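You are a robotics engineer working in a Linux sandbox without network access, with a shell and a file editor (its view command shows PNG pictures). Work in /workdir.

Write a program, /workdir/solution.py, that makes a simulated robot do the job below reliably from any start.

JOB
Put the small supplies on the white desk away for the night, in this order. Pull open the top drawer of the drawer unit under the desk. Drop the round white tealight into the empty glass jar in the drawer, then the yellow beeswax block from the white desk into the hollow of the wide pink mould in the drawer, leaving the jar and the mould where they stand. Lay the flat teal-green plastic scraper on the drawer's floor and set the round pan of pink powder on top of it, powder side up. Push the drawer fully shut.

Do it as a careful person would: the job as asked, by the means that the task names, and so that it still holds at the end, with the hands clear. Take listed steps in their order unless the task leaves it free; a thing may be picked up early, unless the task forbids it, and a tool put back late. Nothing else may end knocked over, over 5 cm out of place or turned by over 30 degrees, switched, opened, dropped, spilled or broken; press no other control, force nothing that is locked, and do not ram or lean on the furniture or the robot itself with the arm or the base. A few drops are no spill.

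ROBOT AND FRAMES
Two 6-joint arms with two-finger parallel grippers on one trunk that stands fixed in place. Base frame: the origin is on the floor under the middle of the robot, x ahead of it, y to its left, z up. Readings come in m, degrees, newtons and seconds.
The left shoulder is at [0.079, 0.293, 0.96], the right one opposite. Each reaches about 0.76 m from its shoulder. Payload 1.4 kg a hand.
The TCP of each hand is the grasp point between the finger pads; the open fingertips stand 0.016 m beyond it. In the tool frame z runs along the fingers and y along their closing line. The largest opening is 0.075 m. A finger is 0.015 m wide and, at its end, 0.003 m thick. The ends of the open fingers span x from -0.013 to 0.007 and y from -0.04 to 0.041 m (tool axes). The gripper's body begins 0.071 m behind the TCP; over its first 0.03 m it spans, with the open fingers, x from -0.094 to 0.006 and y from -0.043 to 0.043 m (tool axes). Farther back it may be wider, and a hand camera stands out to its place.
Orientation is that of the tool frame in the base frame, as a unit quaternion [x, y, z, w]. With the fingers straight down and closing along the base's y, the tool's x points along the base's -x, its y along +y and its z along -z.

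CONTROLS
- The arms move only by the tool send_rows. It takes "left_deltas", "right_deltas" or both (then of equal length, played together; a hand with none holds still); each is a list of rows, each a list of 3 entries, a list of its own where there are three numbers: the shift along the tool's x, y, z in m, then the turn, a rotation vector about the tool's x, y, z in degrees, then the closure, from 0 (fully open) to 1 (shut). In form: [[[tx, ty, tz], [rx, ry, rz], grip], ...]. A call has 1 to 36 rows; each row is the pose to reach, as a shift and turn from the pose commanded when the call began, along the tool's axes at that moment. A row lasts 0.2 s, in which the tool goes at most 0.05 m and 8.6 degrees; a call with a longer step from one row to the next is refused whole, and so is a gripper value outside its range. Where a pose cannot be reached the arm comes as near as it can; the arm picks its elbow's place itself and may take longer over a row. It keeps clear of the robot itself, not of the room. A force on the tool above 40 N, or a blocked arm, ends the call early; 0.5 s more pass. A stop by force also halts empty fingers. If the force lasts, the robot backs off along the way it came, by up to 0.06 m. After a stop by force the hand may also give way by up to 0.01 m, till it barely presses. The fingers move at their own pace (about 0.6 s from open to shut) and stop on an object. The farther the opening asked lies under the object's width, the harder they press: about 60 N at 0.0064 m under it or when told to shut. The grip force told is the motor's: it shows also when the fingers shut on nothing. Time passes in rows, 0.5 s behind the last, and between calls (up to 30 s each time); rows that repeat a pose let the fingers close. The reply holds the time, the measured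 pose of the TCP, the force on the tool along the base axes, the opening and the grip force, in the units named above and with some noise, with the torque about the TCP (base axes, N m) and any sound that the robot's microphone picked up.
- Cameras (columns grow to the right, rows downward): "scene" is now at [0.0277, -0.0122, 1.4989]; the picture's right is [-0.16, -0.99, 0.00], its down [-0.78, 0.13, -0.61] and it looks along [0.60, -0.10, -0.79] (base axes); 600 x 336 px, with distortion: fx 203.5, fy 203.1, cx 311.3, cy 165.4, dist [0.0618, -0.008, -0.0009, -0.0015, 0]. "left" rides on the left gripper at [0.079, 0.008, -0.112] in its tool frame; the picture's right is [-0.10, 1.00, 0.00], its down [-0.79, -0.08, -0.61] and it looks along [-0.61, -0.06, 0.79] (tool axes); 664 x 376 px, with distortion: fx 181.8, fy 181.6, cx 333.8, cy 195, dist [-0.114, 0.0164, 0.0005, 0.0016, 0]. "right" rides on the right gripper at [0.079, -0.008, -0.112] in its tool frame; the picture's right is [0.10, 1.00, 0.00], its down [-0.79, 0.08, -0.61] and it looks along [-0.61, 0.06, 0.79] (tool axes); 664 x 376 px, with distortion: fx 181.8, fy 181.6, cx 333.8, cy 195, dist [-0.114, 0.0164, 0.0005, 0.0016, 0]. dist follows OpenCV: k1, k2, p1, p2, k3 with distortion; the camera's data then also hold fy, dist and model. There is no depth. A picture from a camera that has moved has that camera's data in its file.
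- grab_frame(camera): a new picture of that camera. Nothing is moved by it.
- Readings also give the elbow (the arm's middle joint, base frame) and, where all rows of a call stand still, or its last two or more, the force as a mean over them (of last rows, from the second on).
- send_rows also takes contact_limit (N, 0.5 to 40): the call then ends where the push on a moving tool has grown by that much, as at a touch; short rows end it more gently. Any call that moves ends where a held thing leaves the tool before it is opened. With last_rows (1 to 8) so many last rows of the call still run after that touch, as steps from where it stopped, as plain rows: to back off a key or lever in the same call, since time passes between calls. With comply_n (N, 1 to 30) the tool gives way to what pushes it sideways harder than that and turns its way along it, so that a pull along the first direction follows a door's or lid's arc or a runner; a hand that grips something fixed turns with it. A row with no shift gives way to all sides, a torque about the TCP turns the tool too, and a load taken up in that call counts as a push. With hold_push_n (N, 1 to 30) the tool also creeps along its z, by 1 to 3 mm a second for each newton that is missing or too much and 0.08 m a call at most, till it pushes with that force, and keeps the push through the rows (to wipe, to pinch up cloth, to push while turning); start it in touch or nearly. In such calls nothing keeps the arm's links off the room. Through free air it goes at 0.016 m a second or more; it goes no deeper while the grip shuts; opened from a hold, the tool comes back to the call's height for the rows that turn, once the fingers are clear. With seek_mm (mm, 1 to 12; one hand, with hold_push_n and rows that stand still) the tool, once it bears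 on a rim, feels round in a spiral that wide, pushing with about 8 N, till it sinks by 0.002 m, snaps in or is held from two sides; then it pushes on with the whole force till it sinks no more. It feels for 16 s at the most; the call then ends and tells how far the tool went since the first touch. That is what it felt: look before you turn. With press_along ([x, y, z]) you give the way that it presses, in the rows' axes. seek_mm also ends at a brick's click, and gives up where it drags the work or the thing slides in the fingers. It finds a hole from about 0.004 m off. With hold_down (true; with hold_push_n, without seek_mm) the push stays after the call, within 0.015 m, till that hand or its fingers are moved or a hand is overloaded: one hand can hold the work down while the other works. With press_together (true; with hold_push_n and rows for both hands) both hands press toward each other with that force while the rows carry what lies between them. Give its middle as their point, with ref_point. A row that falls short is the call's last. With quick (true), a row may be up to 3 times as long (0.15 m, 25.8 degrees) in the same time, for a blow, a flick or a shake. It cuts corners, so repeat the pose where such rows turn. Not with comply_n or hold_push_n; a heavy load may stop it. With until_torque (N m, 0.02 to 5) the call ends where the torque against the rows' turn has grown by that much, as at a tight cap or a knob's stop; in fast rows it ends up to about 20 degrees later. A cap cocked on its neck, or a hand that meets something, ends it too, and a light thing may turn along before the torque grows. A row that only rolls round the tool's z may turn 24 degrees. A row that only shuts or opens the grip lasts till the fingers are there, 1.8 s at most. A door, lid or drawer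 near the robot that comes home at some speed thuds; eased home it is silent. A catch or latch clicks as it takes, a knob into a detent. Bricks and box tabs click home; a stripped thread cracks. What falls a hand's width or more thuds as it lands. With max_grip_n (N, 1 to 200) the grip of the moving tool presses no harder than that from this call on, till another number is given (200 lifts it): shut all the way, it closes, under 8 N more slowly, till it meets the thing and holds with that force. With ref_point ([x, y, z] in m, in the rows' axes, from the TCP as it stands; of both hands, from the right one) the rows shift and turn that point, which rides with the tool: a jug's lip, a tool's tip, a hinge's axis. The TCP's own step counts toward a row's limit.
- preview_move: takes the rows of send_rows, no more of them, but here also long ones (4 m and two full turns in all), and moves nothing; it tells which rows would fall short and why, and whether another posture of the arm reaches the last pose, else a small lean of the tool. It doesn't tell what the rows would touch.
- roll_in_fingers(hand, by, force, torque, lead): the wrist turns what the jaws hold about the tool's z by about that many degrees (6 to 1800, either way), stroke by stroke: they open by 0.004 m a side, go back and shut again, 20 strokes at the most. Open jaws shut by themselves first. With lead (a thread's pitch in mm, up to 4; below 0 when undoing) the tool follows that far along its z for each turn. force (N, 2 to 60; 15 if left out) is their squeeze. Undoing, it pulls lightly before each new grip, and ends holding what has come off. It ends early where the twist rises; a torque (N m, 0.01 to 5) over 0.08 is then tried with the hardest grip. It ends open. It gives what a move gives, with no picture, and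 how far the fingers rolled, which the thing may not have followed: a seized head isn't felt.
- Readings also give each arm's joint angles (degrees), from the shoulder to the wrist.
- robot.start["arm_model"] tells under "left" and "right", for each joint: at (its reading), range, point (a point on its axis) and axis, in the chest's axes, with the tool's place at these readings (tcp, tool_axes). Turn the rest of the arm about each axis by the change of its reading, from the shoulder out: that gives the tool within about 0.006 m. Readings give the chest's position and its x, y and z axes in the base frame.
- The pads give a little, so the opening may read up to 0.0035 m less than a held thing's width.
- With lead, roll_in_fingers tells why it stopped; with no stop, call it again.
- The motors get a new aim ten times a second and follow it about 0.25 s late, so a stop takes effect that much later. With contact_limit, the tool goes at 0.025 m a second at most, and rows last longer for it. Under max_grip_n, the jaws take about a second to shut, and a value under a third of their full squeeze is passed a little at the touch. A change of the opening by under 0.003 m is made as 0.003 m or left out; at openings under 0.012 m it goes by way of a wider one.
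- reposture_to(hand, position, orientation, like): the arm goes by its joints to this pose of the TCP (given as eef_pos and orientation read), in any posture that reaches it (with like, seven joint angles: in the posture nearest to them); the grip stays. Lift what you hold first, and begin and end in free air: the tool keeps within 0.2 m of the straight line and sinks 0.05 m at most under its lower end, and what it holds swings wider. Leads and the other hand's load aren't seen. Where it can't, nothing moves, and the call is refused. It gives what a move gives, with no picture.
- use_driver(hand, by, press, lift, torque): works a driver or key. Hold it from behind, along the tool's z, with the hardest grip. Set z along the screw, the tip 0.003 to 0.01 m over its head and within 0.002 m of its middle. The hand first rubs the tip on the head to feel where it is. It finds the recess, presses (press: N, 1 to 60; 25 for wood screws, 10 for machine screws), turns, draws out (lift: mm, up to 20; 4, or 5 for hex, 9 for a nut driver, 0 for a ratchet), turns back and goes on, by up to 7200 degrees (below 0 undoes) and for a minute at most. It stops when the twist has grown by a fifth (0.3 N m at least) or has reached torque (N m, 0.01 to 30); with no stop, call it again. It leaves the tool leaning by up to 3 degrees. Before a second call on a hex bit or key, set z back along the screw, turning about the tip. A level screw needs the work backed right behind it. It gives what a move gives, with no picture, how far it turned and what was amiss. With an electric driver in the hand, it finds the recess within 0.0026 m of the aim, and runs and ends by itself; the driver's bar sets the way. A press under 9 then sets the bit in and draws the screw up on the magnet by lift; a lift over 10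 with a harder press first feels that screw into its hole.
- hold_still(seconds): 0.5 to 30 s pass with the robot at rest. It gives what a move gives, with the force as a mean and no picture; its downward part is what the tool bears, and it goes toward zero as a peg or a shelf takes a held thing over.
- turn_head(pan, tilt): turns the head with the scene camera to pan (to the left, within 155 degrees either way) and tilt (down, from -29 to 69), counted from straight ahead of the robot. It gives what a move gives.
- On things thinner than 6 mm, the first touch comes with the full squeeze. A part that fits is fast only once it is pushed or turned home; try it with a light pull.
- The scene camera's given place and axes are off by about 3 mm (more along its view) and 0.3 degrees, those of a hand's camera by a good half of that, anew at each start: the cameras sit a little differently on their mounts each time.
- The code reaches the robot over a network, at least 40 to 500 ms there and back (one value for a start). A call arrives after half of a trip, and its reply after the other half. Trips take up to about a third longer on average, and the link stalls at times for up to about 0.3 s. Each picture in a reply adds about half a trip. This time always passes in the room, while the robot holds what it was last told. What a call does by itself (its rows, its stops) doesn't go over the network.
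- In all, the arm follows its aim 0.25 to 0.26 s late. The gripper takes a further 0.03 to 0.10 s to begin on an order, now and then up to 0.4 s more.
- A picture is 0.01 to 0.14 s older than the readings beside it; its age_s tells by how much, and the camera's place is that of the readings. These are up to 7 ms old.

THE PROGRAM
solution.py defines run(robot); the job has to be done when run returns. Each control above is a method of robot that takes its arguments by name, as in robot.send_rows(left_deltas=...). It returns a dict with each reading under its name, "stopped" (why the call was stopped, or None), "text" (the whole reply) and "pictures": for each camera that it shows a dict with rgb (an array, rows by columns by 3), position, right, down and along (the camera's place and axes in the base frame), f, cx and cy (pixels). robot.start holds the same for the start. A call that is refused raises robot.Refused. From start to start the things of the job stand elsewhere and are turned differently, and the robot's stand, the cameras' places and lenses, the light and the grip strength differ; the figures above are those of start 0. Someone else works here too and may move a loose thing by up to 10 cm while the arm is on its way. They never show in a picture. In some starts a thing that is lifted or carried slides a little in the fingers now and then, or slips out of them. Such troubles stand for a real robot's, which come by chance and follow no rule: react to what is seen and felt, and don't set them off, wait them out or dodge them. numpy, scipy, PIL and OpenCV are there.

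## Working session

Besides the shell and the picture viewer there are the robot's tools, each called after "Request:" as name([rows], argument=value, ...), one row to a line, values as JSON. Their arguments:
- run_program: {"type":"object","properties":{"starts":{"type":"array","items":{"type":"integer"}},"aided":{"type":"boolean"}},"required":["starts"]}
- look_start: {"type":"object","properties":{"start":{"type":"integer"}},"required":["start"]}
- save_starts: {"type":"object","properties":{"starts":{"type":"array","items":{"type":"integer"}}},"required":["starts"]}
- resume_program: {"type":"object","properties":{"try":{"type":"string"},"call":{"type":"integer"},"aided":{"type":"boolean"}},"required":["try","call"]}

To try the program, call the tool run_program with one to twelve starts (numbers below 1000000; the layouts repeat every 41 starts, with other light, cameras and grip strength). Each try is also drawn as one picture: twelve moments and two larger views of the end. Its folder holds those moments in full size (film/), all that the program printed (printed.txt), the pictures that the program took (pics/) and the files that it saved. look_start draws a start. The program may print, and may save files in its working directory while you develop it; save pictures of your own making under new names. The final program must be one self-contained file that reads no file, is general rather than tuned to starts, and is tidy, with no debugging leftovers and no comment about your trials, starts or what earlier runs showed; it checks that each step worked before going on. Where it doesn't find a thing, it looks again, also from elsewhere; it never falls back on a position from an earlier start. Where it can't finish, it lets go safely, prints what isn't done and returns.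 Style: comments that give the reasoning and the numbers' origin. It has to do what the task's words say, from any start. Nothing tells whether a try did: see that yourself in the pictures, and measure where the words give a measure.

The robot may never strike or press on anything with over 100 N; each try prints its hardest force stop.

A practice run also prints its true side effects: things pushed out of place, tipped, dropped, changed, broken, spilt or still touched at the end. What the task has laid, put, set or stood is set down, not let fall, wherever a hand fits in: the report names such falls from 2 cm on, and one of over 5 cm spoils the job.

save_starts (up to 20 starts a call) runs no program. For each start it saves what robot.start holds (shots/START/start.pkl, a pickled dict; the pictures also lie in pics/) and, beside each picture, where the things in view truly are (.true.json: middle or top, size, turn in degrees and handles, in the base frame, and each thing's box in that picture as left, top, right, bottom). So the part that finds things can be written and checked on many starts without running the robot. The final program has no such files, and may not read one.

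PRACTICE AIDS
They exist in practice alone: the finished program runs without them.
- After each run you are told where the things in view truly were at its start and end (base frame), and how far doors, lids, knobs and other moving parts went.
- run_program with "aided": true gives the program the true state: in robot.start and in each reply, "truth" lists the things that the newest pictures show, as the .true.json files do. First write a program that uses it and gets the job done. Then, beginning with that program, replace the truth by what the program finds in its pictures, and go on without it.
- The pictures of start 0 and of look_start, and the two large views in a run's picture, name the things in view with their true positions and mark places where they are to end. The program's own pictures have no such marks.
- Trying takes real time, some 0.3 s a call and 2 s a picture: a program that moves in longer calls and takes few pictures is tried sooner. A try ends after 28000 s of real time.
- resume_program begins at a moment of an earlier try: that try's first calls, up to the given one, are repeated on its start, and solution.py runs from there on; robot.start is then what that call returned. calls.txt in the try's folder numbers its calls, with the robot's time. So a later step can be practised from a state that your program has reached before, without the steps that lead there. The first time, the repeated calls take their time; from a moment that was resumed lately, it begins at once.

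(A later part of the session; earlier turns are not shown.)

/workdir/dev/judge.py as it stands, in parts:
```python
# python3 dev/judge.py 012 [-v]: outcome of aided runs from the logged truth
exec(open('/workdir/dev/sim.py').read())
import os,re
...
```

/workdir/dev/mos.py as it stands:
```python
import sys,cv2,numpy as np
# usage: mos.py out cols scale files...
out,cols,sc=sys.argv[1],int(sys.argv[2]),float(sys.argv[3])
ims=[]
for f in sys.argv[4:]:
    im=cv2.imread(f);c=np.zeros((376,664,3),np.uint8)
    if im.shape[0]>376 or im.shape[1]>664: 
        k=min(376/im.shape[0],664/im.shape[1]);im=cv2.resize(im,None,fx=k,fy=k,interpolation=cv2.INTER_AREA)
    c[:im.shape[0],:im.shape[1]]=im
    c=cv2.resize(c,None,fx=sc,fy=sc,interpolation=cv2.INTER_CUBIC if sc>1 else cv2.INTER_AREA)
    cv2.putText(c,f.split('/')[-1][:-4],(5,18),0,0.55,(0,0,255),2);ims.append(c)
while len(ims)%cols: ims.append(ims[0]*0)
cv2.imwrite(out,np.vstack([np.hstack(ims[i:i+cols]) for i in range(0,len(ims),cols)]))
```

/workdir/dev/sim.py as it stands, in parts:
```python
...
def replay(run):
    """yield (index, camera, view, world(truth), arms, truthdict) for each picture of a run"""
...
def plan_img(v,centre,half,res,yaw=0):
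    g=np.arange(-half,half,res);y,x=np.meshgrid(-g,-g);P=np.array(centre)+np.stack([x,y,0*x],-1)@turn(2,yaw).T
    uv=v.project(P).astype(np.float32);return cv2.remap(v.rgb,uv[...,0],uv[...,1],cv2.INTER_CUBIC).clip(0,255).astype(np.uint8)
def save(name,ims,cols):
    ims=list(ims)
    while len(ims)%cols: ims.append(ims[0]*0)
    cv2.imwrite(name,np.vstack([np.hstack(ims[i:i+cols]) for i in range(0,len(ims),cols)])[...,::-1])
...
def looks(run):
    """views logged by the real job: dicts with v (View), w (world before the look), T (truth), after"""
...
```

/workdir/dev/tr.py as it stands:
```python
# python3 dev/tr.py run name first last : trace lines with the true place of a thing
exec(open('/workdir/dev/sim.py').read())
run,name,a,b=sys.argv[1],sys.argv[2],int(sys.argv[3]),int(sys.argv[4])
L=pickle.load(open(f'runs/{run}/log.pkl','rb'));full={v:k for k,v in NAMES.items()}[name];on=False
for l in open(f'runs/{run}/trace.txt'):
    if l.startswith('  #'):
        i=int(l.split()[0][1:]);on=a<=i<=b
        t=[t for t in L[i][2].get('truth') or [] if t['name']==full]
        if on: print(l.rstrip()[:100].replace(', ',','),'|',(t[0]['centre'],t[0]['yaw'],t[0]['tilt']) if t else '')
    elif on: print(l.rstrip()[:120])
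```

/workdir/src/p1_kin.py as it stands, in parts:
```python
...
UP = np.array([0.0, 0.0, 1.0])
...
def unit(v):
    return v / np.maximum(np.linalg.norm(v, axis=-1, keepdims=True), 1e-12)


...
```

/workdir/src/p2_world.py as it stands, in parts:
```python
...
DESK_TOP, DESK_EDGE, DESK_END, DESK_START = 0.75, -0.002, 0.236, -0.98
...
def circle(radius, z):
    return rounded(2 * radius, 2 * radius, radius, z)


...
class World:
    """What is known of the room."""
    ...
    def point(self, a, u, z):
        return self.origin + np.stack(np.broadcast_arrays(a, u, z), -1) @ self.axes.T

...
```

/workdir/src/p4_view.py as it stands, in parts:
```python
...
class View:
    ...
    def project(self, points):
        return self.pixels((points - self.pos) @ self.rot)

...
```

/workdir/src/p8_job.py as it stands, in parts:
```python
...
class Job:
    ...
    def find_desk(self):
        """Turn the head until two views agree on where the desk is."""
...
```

```bash
cd /workdir && python3 dev/judge.py 013; for s in 11 3; do echo == $s; grep -v '^  #' runs/013_start$s/trace.txt | sed 's/ rol//; s/ peg//' | cut -c1-150; done
```

```text
013_start0 hd-135 t0 tea 7 z0.544 t0|blk 5 z0.552 t0|scr z0.537|pan 1 z0.544 t0 |mv j1 m1 r0 |dr 0.0000 F31 moves 5 drags 1 slips 0 J [-0.36  0.09] M [-0.49 -0.04] 
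013_start3 hd-135 t495 tea 3 z0.544 t0|blk 382 z0.000 t0|scr z0.537|pan 3 z0.544 t0 |mv j0 m895 r0 |dr 0.0000 F36 moves 4 drags 4 slips 0 J [-0.28  0.01] M [-0.47 -0.06] 
013_start11 hd-90 t21 tea 12868 z0.750 t0|blk 12765 z0.750 t0|scr z0.750|pan 101 z0.750 t0 |mv r0 |dr 0.0000 F4 moves 0 drags 0 slips 0 J  M  Stopped because the drawer's handle is out of reach. Not done: pull th
013_start22 hd135 t506 tea 7 z0.544 t180|blk 444 z0.750 t0|scr z0.750|pan 109 z0.750 t0 |mv j0 m0 r0 |dr 0.5350 F31 moves 4 drags 12 slips 0 J [-0.46  0.13] M [-0.47 -0.06] Stopped because the block could not be put in its place. Not done: dro
== 11
desk (array([-0.3115,  0.5931,  0.    ]), np.float64(1.5718401731089795))
L12 head pan[6,-1]  0.6s
== 3
desk (array([ 0.649 , -0.0408,  0.    ]), np.float64(-2.3546386861989177))
L8 head tea[3,0] scr[6,0]  0.9s
slide right [ 0.6363 -0.0257  0.569 ] [ 0.7251  0.4814 -0.4924] 0.535
held 0.0116 [0.0032 0.0032 0.0135] [-0.0002  0.0005  0.0001]
opening 0.535 0.5487107657475464 2 0.0122
drift -0.013490838193452702
L26 head mou[5,-3] tea[1,-2] scr[4,-2] pan[3,-2]  1.0s
L29 r mou[5,-3] sh[ 5 -5 -6] 1.3s
L32 r jar[3,-4] mou[5,-3] sh[ 7 -2  2] 1.4s
move tealight right [35. 35. 30.  0.] [ 0.4789 -0.2281  0.603 ] True
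L35 r tea[1,0] blo[3,-1] sh[  5 -13 -12] 0.8s
L37 r tea[1,0] blo[2,-1] sh[  6 -14 -13] 1.1s
grip 0.0367 0.038 [-0.0005  0.     -0.0012]
L46 r jar[4,-5] mou[5,-3] sh[ 5 -7 -9] 0.3s
L48 r jar[4,-4] mou[5,-3] sh[ 7 -7 -9] 0.4s
release 0.0367 [-0.0007 -0.0004 -0.0005]
L56 r jar[3,-4] mou[5,-3] sh[  7  -6 -10] 1.0s
in jar 0.6430019
move block right [ 40.      40.     400.6446  30.    ] [ 0.5667 -0.0404  0.558 ] True
L59 r blo[3,-1] scr[2,0] sh[  7 -11 -15] 0.6s
L61 r blo[3,0] sh[  6 -11 -15] 1.0s
grip 0.0443 0.045 [-0.0004  0.0005 -0.0033]
L68 r mou[4,-4] sh[ 10 -11 -11] 1.1s
L70 r mou[4,-4] sh[ 10 -11 -11] 0.9s
release 0.0443 [-0.0001 -0.0011 -0.001 ]
L77 r blo[76,44] sh[ 10 -11 -22] 0.5s
in mould 798 1131
drag scraper left [0.7133 0.0545 0.7712] [ 0.5733 -0.414  -0.7071] [-0.1915  0.1607  0.    ]
L81 l scr[5,-19] sh[  0   0 -12] 0.4s
drag scraper right [ 0.7555 -0.0276  0.7686] [ 0.7536  0.5614 -0.342 ] [-0.0383 -0.0321  0.    ]
!! 82  ['heard: thud, thud, thud']
L85 r scr[5,-16] sh[  7 -22 -22] 0.2s
drag scraper right [ 0.756  -0.0251  0.769 ] [ 0.752   0.5635 -0.342 ] [-0.1915  0.1607  0.    ]
L88 r scr[5,-16] sh[ 11 -21 -22] 0.2s
L90 r scr[5,-16] sh[ 11 -21 -21] 0.3s
borne True [-0.0031 -0.0013 -0.0019]
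L103 r sh[ 11 -21 -21] 0.2s
L107 l jar[-3,-50] pan[3,-2] sh[ 0  1 -9] 0.7s
L110 head scr[6,-1]  0.9s
drag scraper left [0.7381 0.0382 0.7695] [ 0.6596 -0.4858 -0.5736] [-0.1915  0.1607  0.    ]
L113 l scr[5,-3] sh[  5  10 -16] 0.5s
L115 l scr[5,-3] sh[  3  13 -14] 0.6s
borne True [-0.0005 -0.0005  0.0002]
L128 l scr[3,6] sh[  3  13 -13] 0.2s
move scraper left [ 30.      30.     426.1356 315.    ] [ 0.4582 -0.1047  0.537 ] True
L131 l scr[3,6] sh[  3  14 -10] 0.2s
L133 l scr[3,6] sh[  4  14 -10] 0.2s
borne True [-0.0046 -0.0001 -0.0028]
grip 0.0489 0.05 [-0.0047 -0.001  -0.0031]
L151 l sh[  4  14 -10] 1.2s
borne True [-0.0017  0.0019  0.0012]
release 0.0489 [-0.0017  0.0019  0.0012]
!! 158  ["left hand out of reach, approached as far as the arm can: row 1 (row 1: the arm can't take that pose from this posture; short by 0.0 m and 3
L161 l sh[  4  14 -10] 0.8s
L165 r scr[5,-18] sh[ 11 -21  -9] 1.9s
move pan left [ 40.  40.   0. 315.] [ 0.4632 -0.1231  0.544 ] True
L169 l pan[4,0] sh[ 1  5 -9] 0.2s
L171 l pan[4,0] sh[  0   3 -10] 0.2s
borne True [-0.0012 -0.0001 -0.0021]
grip 0.0483 0.05 [-0.0001  0.0005 -0.0017]
L190 l scr[4,-17] sh[  6  -3 -17] 1.4s
L192 l scr[17,-45] sh[ 6 -3 -5] 0.3s
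L194 l scr[6,-20] sh[  6  -3 -19] 1.4s
release 0.0483 [-0.0004 -0.0003  0.    ]
L203 l sh[  6  -3 -19] 1.3s
on scraper 0.004803631310692514
slide right [ 0.2724 -0.4181  0.5693] [ 0.5304  0.778  -0.3368] 0.11888888888888893
held 0.0097 [-0.0032 -0.0032 -0.0195] [-0.0105  0.0131 -0.0037]
opening 0.12375194629344166 0.12375194629344166 0 0.0095
drift 0.009851200307804384
slide left [ 0.5351 -0.1006  0.5692] [ 0.8902 -0.1921 -0.4132] 0.0
held 0.0119 [-0.0074 -0.0074 -0.003 ] [ 0.0003  0.0028 -0.0012]
!! 228  ['heard: click']
opening 0.0 0.0013622737208670854 2 0.0119
drift 0.005029311197387523
```

View /workdir/runs/013_start3/film.png

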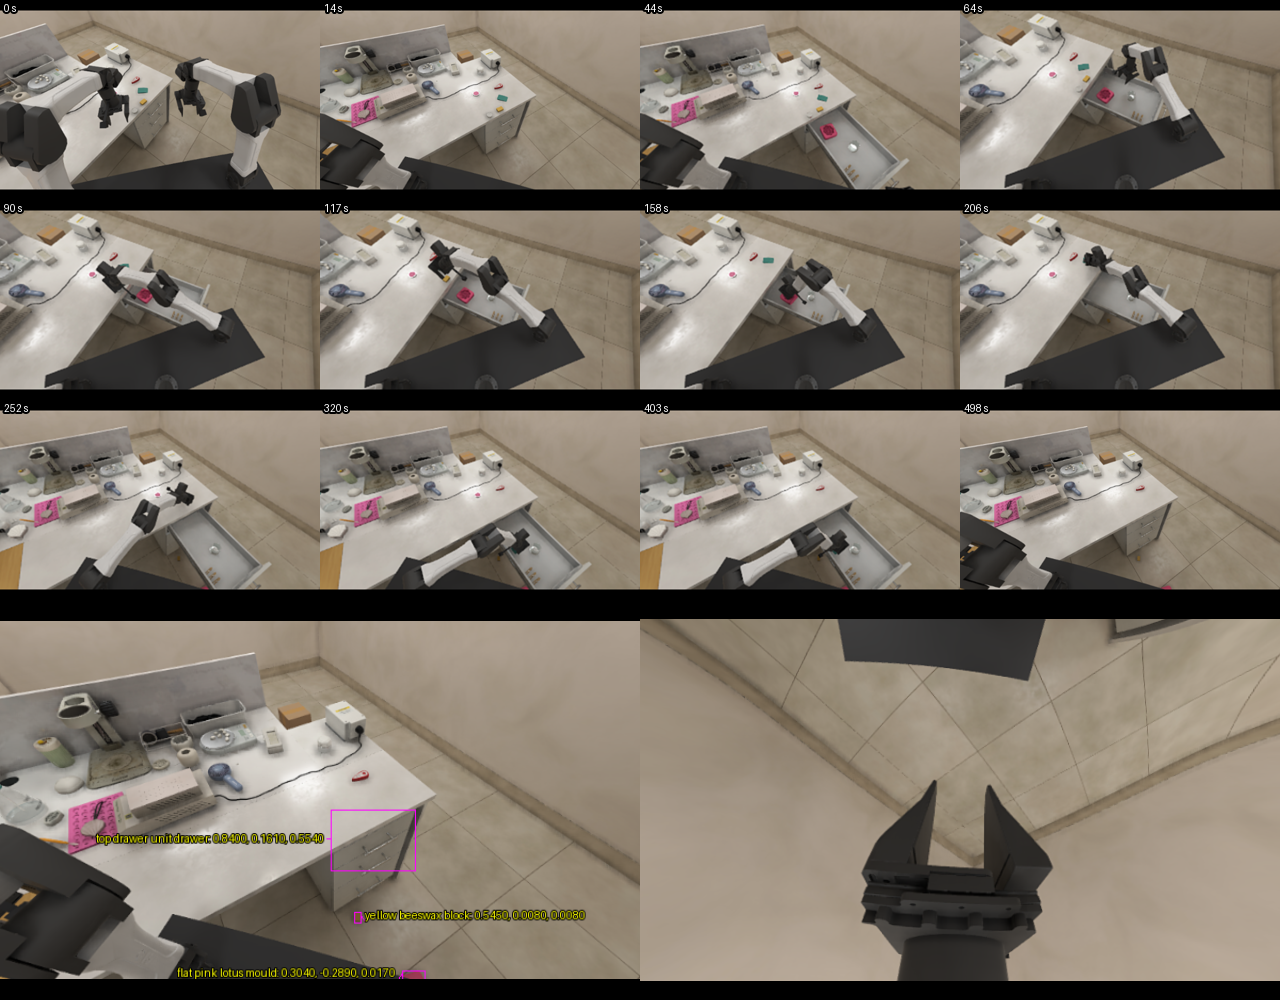

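```bash
cd /workdir && python3 dev/tr.py 013_start3 mould 70 82 | cut -c1-170; for s in 22 0; do echo == $s; grep -v '^  #' runs/013_start$s/trace.txt | sed 's/ rol//; s/ peg//' | cut -c1-130 | head -$((s==22?48:70)); done
```

```text
  #70 grab_frame {'camera': 'right'} | ([0.562, -0.037, 0.555], 124.0, 0)
L70 r mou[4,-4] rol peg sh[ 10 -11 -11] 0.9s
  #71 138.5 r n=4 [0.5472,-0.0383,0.6143] F[1.6,0.6,2.2] w=0.0443 g=23.5 | ([0.562, -0.037, 0.555], 124.0, 0)
  #72 139.9 r n=4 [0.5506,-0.0338,0.597] F[-4.7,-3.3,3.6] w=0.0443 g=23.9 | ([0.562, -0.037, 0.555], 124.0, 0)
  #73 141.0 r n=2 [0.5527,-0.0327,0.5876] F[-5.8,-3.5,5.8] w=0.0443 g=23.6 | ([0.562, -0.037, 0.555], 124.0, 0)
release 0.0443 [-0.0001 -0.0011 -0.001 ]
  #74 147.0 r n=3 [0.5523,-0.0305,0.5882] F[-1.2,-1.8,2.8] w=0.0529 g=0.1 | ([0.562, -0.037, 0.555], 124.0, 0)
  #75 149.2 r n=8 [0.5192,-0.0566,0.6281] F[3.9,2.4,-8.6] w=0.0529 g=0.1 | ([0.524, -0.061, 0.593], 124.0, 4)
  #76 155.2 r n=3 [0.5179,-0.0586,0.6276] F[3.6,1.8,-7.9] w=0.0532 g=0.0 | ([0.523, -0.063, 0.592], 124.0, 4)
  #77 grab_frame {'camera': 'right'} | ([0.523, -0.063, 0.592], 124.0, 4)
L77 r blo[76,44] rol peg sh[ 10 -11 -22] 0.5s
in mould 798 1131
drag scraper left [0.7133 0.0545 0.7712] [ 0.5733 -0.414  -0.7071] [-0.1915  0.1607  0.    ]
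  #78 158.0 l n=3 [0.0672,0.5261,1.0253] F[0.2,1.5,0.5] w=0.0 g=40.2 | ([0.523, -0.063, 0.592], 124.0, 4)
  #79 164.4 r n=29 [0.0612,-0.5316,1.0101] F[-0.2,-3.2,-2.8] w=0.0535 g=0.1 | ([0.079, -0.509, 0.985], 4.0, 37)
  #80 171.8 l n=34 [0.7167,0.0528,0.8293] F[8.5,-3.8,-1.1] w=0.0 g=40.2 | ([0.079, -0.509, 0.984], 4.0, 37)
  #81 grab_frame {'camera': 'left'} | ([0.079, -0.509, 0.984], 4.0, 37)
L81 l scr[5,-19] rol peg sh[  0   0 -12] 0.4s
drag scraper right [ 0.7555 -0.0276  0.7686] [ 0.7536  0.5614 -0.342 ] [-0.0383 -0.0321  0.    ]
  #82 175.9 r n=3 [0.0618,-0.5263,1.0132] F[0.4,0.1,-1.1] w=0.0 g=39.8  ['heard: thud,thud,thu | ([0.304, -0.289, 0.017], -153.0, 180)
!! 82  ['heard: thud, thud, thud']
== 22
desk (array([0.5956, 0.0003, 0.    ]), np.float64(2.357379047821415))
L10 head tea[-5,7] blo[-1,6] scr[-2,8] pan[-3,7]  0.8s
slide left [ 0.5968 -0.0009  0.569 ] [ 0.6131 -0.6116 -0.5   ] 0.535
held 0.0118 [ 0.0106 -0.0106 -0.0045] [ 0.0001  0.0003 -0.0015]
opening 0.535 0.5354105937646894 2 0.0118
drift -0.0002123750252627515
L29 head jar[0,7] mou[-2,7] tea[-4,5] blo[-1,3] scr[-2,5] pan[-3,5]  0.9s
L32 l mou[-2,7] sh[-1  6 -2] 1.4s
L35 l jar[0,7] sh[ 0  7 -6] 0.3s
move tealight left [ 60.  60. 345. 255.] [ 0.4642 -0.0396  0.603 ] True
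L38 l tea[-1,4] pan[-4,5] sh[-5  7  5] 0.4s
move tealight left [ 65.  65. 345. 255.] [ 0.4642 -0.0396  0.603 ] True
L41 l tea[0,4] pan[-5,6] sh[-7  5  5] 0.4s
L43 l sh[-7  5  5] 0.3s
L45 l sh[-7  5  5] 0.3s
L47 l tea[1,3] pan[-6,7] sh[-8  4  5] 0.4s
grip 0.0369 0.038 [-0.0012  0.0003 -0.003 ]
L59 l jar[-1,6] sh[-2  8  4] 0.7s
L61 l jar[-1,8] sh[-4  0  0] 0.3s
L63 l jar[-1,8] sh[-5 -2  0] 0.3s
release 0.0369 [ 0.0008 -0.0008  0.0002]
L71 l jar[-1,8] sh[-5 -1  0] 0.8s
in jar 0.7266311
move block right [ 15.     15.    343.483 315.   ] [ 0.5392 -0.1553  0.75  ] False
L75 r blo[-1,4] pan[-6,7] sh[-4  3 -2] 0.9s
L77 r blo[-2,5] pan[-6,7] sh[-5  4 -3] 0.6s
grip 0.0296 0.03 [-0.0018  0.0001 -0.0044]
L83 r scr[-2,5] pan[-4,6] sh[-5  4 -5] 0.8s
borne True [-0.0032 -0.0001  0.0014]
release 0.0293 [-0.0032 -0.0001  0.0014]
L97 r blo[0,7] scr[-2,5] pan[-1,6] sh[-2  4 -6] 0.8s
drag block right [ 0.5376 -0.1548  0.782 ] [ 0.  0. -1.] [-0.0087 -0.0492  0.    ]
L100 r jar[-1,8] blo[-1,5] scr[-2,5] pan[-1,6] sh[-1  8  0] 0.3s
L102 r jar[-1,8] blo[-1,6] scr[-1,6] pan[-1,6] sh[-1  7  0] 0.3s
borne True [-0.002  -0.0024 -0.0006]
L110 r jar[-1,8] blo[0,6] scr[-1,6] sh[-2  8  1] 0.4s
drag block right [ 0.5306 -0.1931  0.782 ] [ 0.  0. -1.] [-0.025   0.0433  0.    ]
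L113 r jar[-1,8] blo[0,6] scr[-1,6] pan[-2,6] sh[-1  7  0] 0.8s
L115 r jar[-1,8] blo[0,7] scr[-1,6] sh[-1  7  0] 0.6s
borne True [-0.0028 -0.0005 -0.0017]
L122 r jar[-1,8] blo[-1,6] scr[-1,6] pan[-1,6] sh[-2  7  0] 0.3s
drag block right [ 0.5132 -0.1558  0.782 ] [ 0.  0. -1.] [ 0.025  -0.0433  0.    ]
L125 r jar[-1,8] blo[-1,6] scr[-1,6] pan[-2,6] sh[-2  8  0] 0.3s
L127 r jar[-1,8] blo[0,7] scr[-1,6] pan[-2,6] sh[-2  8  0] 0.3s
borne True [-0.0023 -0.002  -0.0017]
L134 r jar[-1,8] blo[-1,7] scr[-1,6] pan[-2,7] sh[-1  7 -2] 0.7s
drag block right [ 0.5341 -0.1878  0.782 ] [ 0.  0. -1.] [-0.0087  0.0492  0.    ]
L137 r jar[-1,8] blo[-1,6] scr[-1,6] pan[-2,8] sh[-2  8  0] 0.8s
== 0
desk (array([ 0.6515, -0.0368,  0.    ]), np.float64(-2.353772858042996))
L8 head scr[8,4] pan[6,5]  0.8s
slide right [ 0.6388 -0.0217  0.569 ] [ 0.7247  0.482  -0.4924] 0.535
held 0.0114 [ 0.0021  0.0021 -0.0105] [0.0015 0.0002 0.0004]
opening 0.535 0.5340709211450979 2 0.0114
drift -0.011067394822532389
L27 head mou[9,0] tea[5,1] scr[11,3] pan[8,2]  1.7s
L30 r jar[7,-3] mou[9,0] sh[5 2 5] 1.4s
L33 r sh[5 2 5] 1.3s
move tealight right [40. 40. 30.  0.] [ 0.597  -0.2221  0.603 ] True
L36 r tea[6,1] sh[-1  4  3] 0.7s
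L38 r tea[6,1] sh[-3  4  4] 0.8s
grip 0.0369 0.038 [-0.0005  0.0003  0.0027]
L50 r jar[7,-1] mou[9,0] sh[2 3 5] 0.3s
L52 r jar[8,0] mou[9,0] sh[4 1 5] 0.3s
release 0.0369 [-0.0012  0.0001 -0.0004]
L66 r jar[9,0] mou[9,0] sh[5 3 5] 1.1s
in jar 0.6062812
L69 head jar[10,4] mou[7,5] scr[10,10] pan[6,5]  0.3s
L72 l jar[10,4] blo[10,4] scr[10,10] sh[ 1  6 -1] 0.4s
move block left [ 50.      50.     323.3507  45.    ] [0.5946 0.1186 0.75  ] False
L75 l blo[10,4] sh[ -2   3 -22] 0.2s
L77 l blo[9,4] sh[  5   2 -13] 0.2s
L79 l blo[9,4] sh[  6   3 -12] 0.2s
grip 0.0294 0.03 [ 0.0001  0.0003 -0.0055]
L91 l sh[  6   3 -12] 0.2s
borne True [-0.0074  0.0001 -0.0087]
release 0.0294 [-0.0074  0.0001 -0.0087]
L103 l blo[5,-2] sh[  6   3 -10] 0.3s
move block left [60.    60.    45.268 15.   ] [ 0.5944 -0.0303  0.558 ] True
L106 l blo[5,-2] sh[ 7  4 -9] 0.3s
L108 l blo[5,-2] sh[ 8  6 -8] 0.3s
grip 0.0291 0.03 [ 0.001  -0.0006  0.0012]
L122 l mou[7,3] sh[ 12  15 -14] 0.2s
L124 l mou[6,3] sh[ 15  16 -14] 0.2s
release 0.0291 [-0.0012  0.0013 -0.0027]
L142 l mou[6,2] sh[ 17  19 -17] 0.3s
in mould 484 1377
L145 l jar[10,4] mou[6,2] sh[ 10  14 -10] 0.3s
in mould 315 438
drag scraper left [0.7143 0.3096 0.7729] [ 0.4844 -0.1238 -0.866 ] [-0.1609 -0.135   0.    ]
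L148 l scr[9,9] pan[8,8] sh[  7   8 -10] 0.3s
L150 l scr[10,9] pan[7,8] sh[ 7  8 -7] 0.2s
borne True [-0.0018  0.0005 -0.001 ]
L158 l scr[9,3] sh[  7   8 -10] 0.5s
move scraper left [ 25.      25.      66.9812 315.    ] [ 0.4608 -0.1009  0.537 ] True
L161 l scr[9,4] sh[ 8  7 -7] 0.3s
L163 l scr[9,4] sh[ 8  7 -7] 0.3s
borne True [-0.0047  0.0004 -0.0042]
grip 0.049 0.05 [-0.003  -0.001  -0.0048]
L180 l sh[ 8  7 -7] 0.2s
borne True [-0.0013  0.0015  0.0021]
release 0.049 [-0.0013  0.0015  0.0021]
L190 l mou[4,-2] scr[7,-1] sh[ 11  15 -15] 0.3s
move pan left [ 25.  25.   0. 315.] [ 0.4631 -0.0906  0.544 ] True
L193 l jar[10,4] pan[8,9] sh[ 6  6 -6] 0.3s
L195 l jar[10,4] pan[8,8] sh[ 7  6 -6] 0.3s
borne True [-0.006   0.0005 -0.0009]
grip 0.0488 0.05 [-0.0068  0.0001 -0.0014]
L206 l mou[4,-2] scr[7,-3] sh[  8  15 -12] 0.3s
L208 l mou[4,-3] scr[6,-3] sh[ 10  15 -14] 0.8s
release 0.0488 [-0.0006  0.0005  0.0011]
L220 l mou[5,-3] sh[  9  15 -14] 0.2s
on scraper 0.0022046350332074836
slide right [ 0.2755 -0.4147  0.5693] [ 0.6629  0.6661 -0.342 ] 0.11888888888888893
held 0.0114 [0.0042 0.0043 0.0135] [-0.0026  0.0009 -0.0016]
opening 0.14071597401680092 0.14071597401680092 0 0.0114
drift 0.0055715339104259526
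slide right [ 0.5393 -0.1212  0.569 ] [ 0.6109  0.6139 -0.5   ] 0.0
held 0.0118 [ 0.0063  0.0064 -0.015 ] [-0.0017 -0.0001  0.0003]
```

```bash
cd /workdir && ls runs/013_start11/pics | head -20; grep turn_head runs/013_start11/trace.txt; python3 dev/mos.py /tmp/o.png 2 1 runs/013_start11/pics/*_scene.png
```

```text
000_left.json
000_left.png
000_right.json
000_right.png
000_scene.json
000_scene.png
005_scene.json
005_scene.png
007_scene.json
007_scene.png
009_scene.json
009_scene.png
011_scene.json
011_scene.png
013_scene.json
013_scene.png
  #3 turn_head {'pan': -3.3786629376597754, 'tilt': 52.93932379261725} 
  #5 turn_head {'pan': 36.208823175715175, 'tilt': 53.86786684962204} 
  #7 turn_head {'pan': 100.0, 'tilt': 40.60591871185709} 
  #9 turn_head {'pan': 100.0, 'tilt': 53.628998519065895} 
  #11 turn_head {'pan': 100.0, 'tilt': 57.69912107971536} 
```

```bash
cd /workdir && cat > /tmp/t24.py <<'EOF'
exec(open('/workdir/dev/sim.py').read())
ims=[]
for i,c,v,w,A,T in replay('runs/013_start11'):
    r=find_desk(v);print(i,r,w.origin,w.heading)
    im=v.rgb.astype(np.uint8).copy();im[v.hidden>0]//=2
    if r is not None:
        W=World();W.origin,W.heading=r
        for p in v.project(np.vstack([W.point(DESK_EDGE,np.linspace(-.5,DESK_END,40),DESK_TOP),W.point(np.linspace(-.3,0,20),DESK_END,DESK_TOP)])): cv2.circle(im,tuple(np.int32(p).tolist()),1,(255,0,0),-1)
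    ims.append(im)
save('/tmp/o.png',ims[:4],2)
EOF
python3 /tmp/t24.py
```

```text
4 (array([0.43 , 0.227, 0.   ]), np.float64(-1.568542009040291)) [0.43  0.232 0.   ] -1.5707963267948966
6 (array([-0.282,  0.718,  0.   ]), np.float64(-1.5963809243905134)) [0.43  0.232 0.   ] -1.5707963267948966
8 (array([-0.31 ,  0.592,  0.   ]), np.float64(1.5734394705780712)) [0.43  0.232 0.   ] -1.5707963267948966
10 (array([-0.311,  0.593,  0.   ]), np.float64(1.5718401731089795)) [0.43  0.232 0.   ] -1.5707963267948966
12 (array([-0.312,  0.594,  0.   ]), np.float64(1.5714577234286313)) [0.43  0.232 0.   ] -1.5707963267948966
```

View /tmp/o.png

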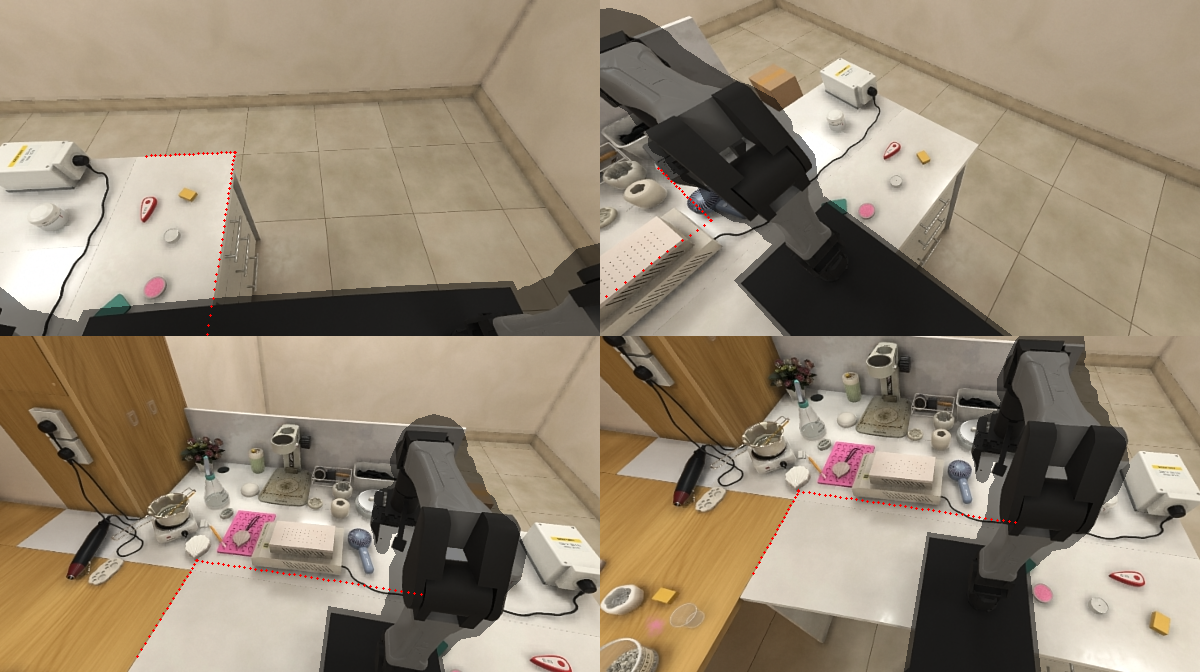

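```bash
cd /workdir && python3 dev/tr.py 013_start3 scraper 90 103 | cut -c1-140; grep -A14 'slide right \[ 0.2724' runs/013_start3/trace.txt | cut -c1-130; tail -22 runs/013_start0/trace.txt | cut -c1-150;  python3 dev/tr.py 013_start22 tealight 52 70 | cut -c1-140
```

```text
  #90 grab_frame {'camera': 'right'} | ([0.77, 0.003, 0.753], -109.0, 0)
L90 r scr[5,-16] rol peg sh[ 11 -21 -21] 0.3s
  #91 199.2 r n=4 [0.7475,-0.0003,0.8091] F[-10.1,-4.8,3.4] w=0.0 g=40.2 | ([0.77, 0.003, 0.753], -109.0, 0)
  #92 200.2 r n=2 [0.7417,-0.0039,0.789] F[3.0,1.2,0.0] w=0.0 g=40.7 | ([0.77, 0.003, 0.753], -109.0, 0)
  #93 201.2 r n=2 [0.7422,-0.0042,0.7896] F[2.8,0.9,-1.1] w=0.0 g=40.0 | ([0.77, 0.003, 0.753], -109.0, 0)
  #94 202.2 r n=2 [0.7474,-0.0031,0.8056] F[-4.5,-1.2,0.7] w=0.0 g=40.2 | ([0.77, 0.003, 0.753], -109.0, 0)
  #95 203.2 r n=2 [0.7456,-0.0033,0.8014] F[1.5,0.9,-1.2] w=0.0 g=40.2 | ([0.77, 0.003, 0.753], -109.0, 0)
  #96 204.2 r n=2 [0.7434,-0.0045,0.7946] F[7.6,2.8,-2.8] w=0.0 g=39.5 | ([0.77, 0.003, 0.753], -109.0, 0)
  #97 205.2 r n=2 [0.7441,-0.0042,0.7954] F[8.4,3.2,-3.0] w=0.0 g=40.3 | ([0.77, 0.003, 0.753], -109.0, 0)
  #98 206.2 r n=2 [0.7435,-0.0049,0.7935] F[6.0,3.5,-3.1] w=0.0 g=40.4 | ([0.77, 0.003, 0.753], -109.0, 0)
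  #99 207.2 r n=2 [0.7418,-0.005,0.7889] F[-6.9,-2.5,1.9] w=0.0 g=40.4 | ([0.77, 0.003, 0.753], -109.0, 0)
  #100 208.3 r n=2 [0.7415,-0.0054,0.7885] F[-10.0,-4.2,2.9] w=0.0 g=39.9 | ([0.77, 0.003, 0.753], -109.0, 0)
borne True [-0.0031 -0.0013 -0.0019]
  #101 214.1 r n=26 [0.5624,0.1381,0.7816] F[4.5,1.3,-2.4] w=0.0 g=39.7 | ([0.743, 0.031, 0.753], -112.0, 0)
  #102 216.1 r n=7 [0.5594,0.1398,0.8287] F[2.8,3.4,-1.9] w=0.0 g=40.2 | ([0.743, 0.031, 0.753], -112.0, 0)
  #103 grab_frame {'camera': 'right'} | ([0.743, 0.031, 0.753], -112.0, 0)
L103 r rol peg sh[ 11 -21 -21] 0.2s
slide right [ 0.2724 -0.4181  0.5693] [ 0.5304  0.778  -0.3368] 0.11888888888888893
  #206 421.5 r n=3 [0.0657, -0.5237, 1.0268] F[0.0, -2.1, 1.0] w=0.0418 g=0.2  
  #207 425.8 r n=18 [0.2271, -0.4379, 0.598] F[-1.6, -1.5, -1.0] w=0.0418 g=0.2  
  #208 grab_frame {'camera': 'right'} 
  #209 428.0 r n=6 [0.2409, -0.4178, 0.566] F[-1.7, 2.4, 5.3] w=0.0418 g=0.0  
  #210 429.0 r n=2 [0.2453, -0.4197, 0.5663] F[-1.3, 0.9, 2.0] w=0.0418 g=0.1  
  #211 430.9 r n=6 [0.2461, -0.3877, 0.5624] F[-3.6, -5.5, -0.4] w=0.0421 g=0.5  
  #212 433.9 r n=7 [0.2479, -0.387, 0.5554] F[-1.6, -1.1, 0.0] w=0.0097 g=33.3  
held 0.0097 [-0.0032 -0.0032 -0.0195] [-0.0105  0.0131 -0.0037]
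  #213 441.7 r n=36 [0.5294, -0.1011, 0.5722] F[-6.1, -3.9, 9.8] w=0.0095 g=33.5  
  #214 442.7 r n=2 [0.5421, -0.0883, 0.5728] F[-4.9, -5.5, 9.9] w=0.0095 g=33.4  
opening 0.12375194629344166 0.12375194629344166 0 0.0095
  #215 444.1 r n=4 [0.5429, -0.0894, 0.5742] F[3.2, 0.0, -1.9] w=0.0097 g=34.2  
  #216 445.5 r n=3 [0.538, -0.0885, 0.5718] F[1.7, 0.3, -3.8] w=0.0416 g=0.1  
  #217 447.7 r n=8 [0.4972, -0.1291, 0.5842] F[0.7, 0.8, -2.6] w=0.0416 g=0.0  
  #240 grab_frame {'camera': 'right'} 
  #241 419.6 r n=7 [0.5244, -0.1324, 0.5752] F[-0.6, -1.3, 3.5] w=0.0423 g=0.0  
  #242 421.4 r n=6 [0.539, -0.1181, 0.5639] F[-1.9, -1.1, 3.6] w=0.0423 g=0.1  
  #243 424.5 r n=7 [0.5387, -0.1176, 0.5628] F[-1.0, -0.5, 2.1] w=0.0118 g=40.2  
held 0.0118 [ 0.0063  0.0064 -0.015 ] [-0.0017 -0.0001  0.0003]
  #244 427.9 r n=14 [0.6346, -0.0215, 0.5633] F[-18.6, -9.9, 14.7] w=0.0118 g=40.2  ['heard: click']
!! 244  ['heard: click']
  #245 428.8 r n=3 [0.6358, -0.0224, 0.5638] F[0.3, 1.3, -1.0] w=0.0117 g=40.3 stopped in row 2 (right hand): the force on the tool passed its limit a
!! 245 stopped in row 2 (right hand): the force on the tool passed its limit at 43 N (the readings are from after the stop); the commanded pose is now
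  #246 429.9 r n=3 [0.6353, -0.0219, 0.5639] F[-4.1, -1.4, 3.7] w=0.0118 g=40.3 stopped in row 3 (right hand): the force on the tool passed its limit 
!! 246 stopped in row 3 (right hand): the force on the tool passed its limit at 40 N (the readings are from after the stop); the commanded pose is now
opening 0.0 0.012741279814231066 2 0.0118
  #247 431.1 r n=3 [0.6354, -0.0229, 0.5646] F[6.1, 2.7, -6.6] w=0.0118 g=40.2  ['stops so far: 2, the hardest at 43 N']
!! 247  ['stops so far: 2, the hardest at 43 N']
  #248 432.4 r n=3 [0.6334, -0.0242, 0.5621] F[4.0, 0.6, -4.6] w=0.0418 g=0.1  ['stops so far: 2, the hardest at 43 N']
!! 248  ['stops so far: 2, the hardest at 43 N']
  #249 435.2 r n=11 [0.597, -0.0571, 0.583] F[2.4, 2.2, -5.4] w=0.0418 g=0.0  ['stops so far: 2, the hardest at 43 N']
!! 249  ['stops so far: 2, the hardest at 43 N']
  #250 grab_frame {'camera': 'right'} 
drift -0.003019517463116807
  #251 443.2 r n=35 [0.0696, -0.5259, 1.0296] F[1.3, -3.8, 0.5] w=0.0418 g=0.1  ['stops so far: 2, the hardest at 43 N']
!! 251  ['stops so far: 2, the hardest at 43 N']
  #52 104.5 l n=2 [0.7343,0.0414,0.7592] F[-8.3,3.1,1.7] w=0.0749 g=0.0 | ([0.733, 0.04, 0.758], 121.0, 0)
  #53 105.6 l n=2 [0.733,0.0414,0.7583] F[-1.8,-0.1,-1.4] w=0.0749 g=0.1 | ([0.733, 0.04, 0.758], 121.0, 0)
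  #54 106.7 l n=2 [0.7335,0.0413,0.7608] F[5.3,-1.5,-3.0] w=0.0749 g=0.1 | ([0.733, 0.04, 0.758], 121.0, 0)
  #55 107.8 l n=2 [0.7334,0.0418,0.7595] F[0.9,0.1,-0.4] w=0.0749 g=0.1 | ([0.733, 0.04, 0.758], 121.0, 0)
  #56 111.8 l n=7 [0.733,0.0415,0.7594] F[-1.2,-0.6,-0.2] w=0.0369 g=21.3 | ([0.732, 0.038, 0.759], 120.0, 0)
grip 0.0369 0.038 [-0.0012  0.0003 -0.003 ]
  #57 113.9 l n=7 [0.7303,0.041,0.7984] F[-7.0,3.3,-1.1] w=0.0369 g=21.9 | ([0.73, 0.039, 0.797], 120.0, 1)
  #58 121.7 l n=31 [0.4458,-0.0416,0.701] F[-4.2,1.5,2.2] w=0.0369 g=21.3 | ([0.442, -0.045, 0.697], 31.0, 1)
  #59 grab_frame {'camera': 'left'} | ([0.442, -0.045, 0.697], 31.0, 1)
L59 l jar[-1,6] rol peg sh[-2  8  4] 0.7s
  #60 124.6 l n=6 [0.4487,-0.0458,0.667] F[-6.7,3.5,4.7] w=0.0369 g=20.8 | ([0.445, -0.049, 0.663], 30.0, 0)
  #61 grab_frame {'camera': 'left'} | ([0.445, -0.049, 0.663], 30.0, 0)
L61 l jar[-1,8] rol peg sh[-4  0  0] 0.3s
  #62 127.0 l n=6 [0.4514,-0.0135,0.6836] F[0.3,-1.2,-1.8] w=0.0369 g=21.1 | ([0.445, -0.019, 0.679], 30.0, 0)
  #63 grab_frame {'camera': 'left'} | ([0.445, -0.019, 0.679], 30.0, 0)
L63 l jar[-1,8] rol peg sh[-5 -2  0] 0.3s
  #64 129.5 l n=6 [0.4666,-0.0234,0.6462] F[-3.1,0.4,1.9] w=0.0369 g=21.1 | ([0.462, -0.027, 0.642], 30.0, 1)
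  #65 130.9 l n=4 [0.47,-0.0256,0.6291] F[-5.1,1.7,2.9] w=0.0369 g=20.8 | ([0.466, -0.029, 0.625], 30.0, 1)
  #66 132.0 l n=2 [0.4696,-0.028,0.6222] F[-7.3,1.6,4.0] w=0.0369 g=21.3 | ([0.466, -0.031, 0.618], 30.0, 0)
  #67 133.1 l n=2 [0.4717,-0.0289,0.6212] F[-3.2,0.8,2.9] w=0.0369 g=21.4 | ([0.468, -0.032, 0.617], 30.0, 0)
release 0.0369 [ 0.0008 -0.0008  0.0002]
  #68 135.0 l n=3 [0.4718,-0.0284,0.6211] F[1.9,0.2,-1.7] w=0.0441 g=0.1 | ([0.471, -0.046, 0.553], -54.0, 180)
  #69 137.3 l n=8 [0.457,-0.0157,0.6711] F[4.3,-0.7,-3.0] w=0.0441 g=0.1 | ([0.471, -0.046, 0.553], -54.0, 180)
  #70 139.6 l n=3 [0.4562,-0.0163,0.6708] F[0.3,0.6,-0.6] w=0.0749 g=0.1 | ([0.471, -0.046, 0.553], -54.0, 180)
```

```bash
cd /workdir && cat > /tmp/t25.py <<'EOF'
exec(open('/workdir/dev/sim.py').read())
ims=[]
for run,idx in (('012_start8',(80,89,119)),('013_start3',(32,46,68,70)),('013_start0',(122,124,142,145)),('012_start7',(107,))):
  for d in looks(run):
    if d['i'] in idx:
        v=d['v'];t=d['w2'].things['mould'];im=plan_img(v,t.pos+.035*UP,.075,.0005,t.yaw)
        for r in (.03,.04): cv2.circle(im,(150,150),int(r/.0005),(0,255,0),1)
        cv2.putText(im,f"{run[-1]}:{d['i']} el{np.degrees(np.arcsin(unit(v.pos-t.pos)[2])):.0f}",(3,14),0,.5,(0,0,255),1);ims.append(im[:300,:300])
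save('/tmp/o.png',ims,4)
EOF
python3 /tmp/t25.py
```

```text
(no output)
```

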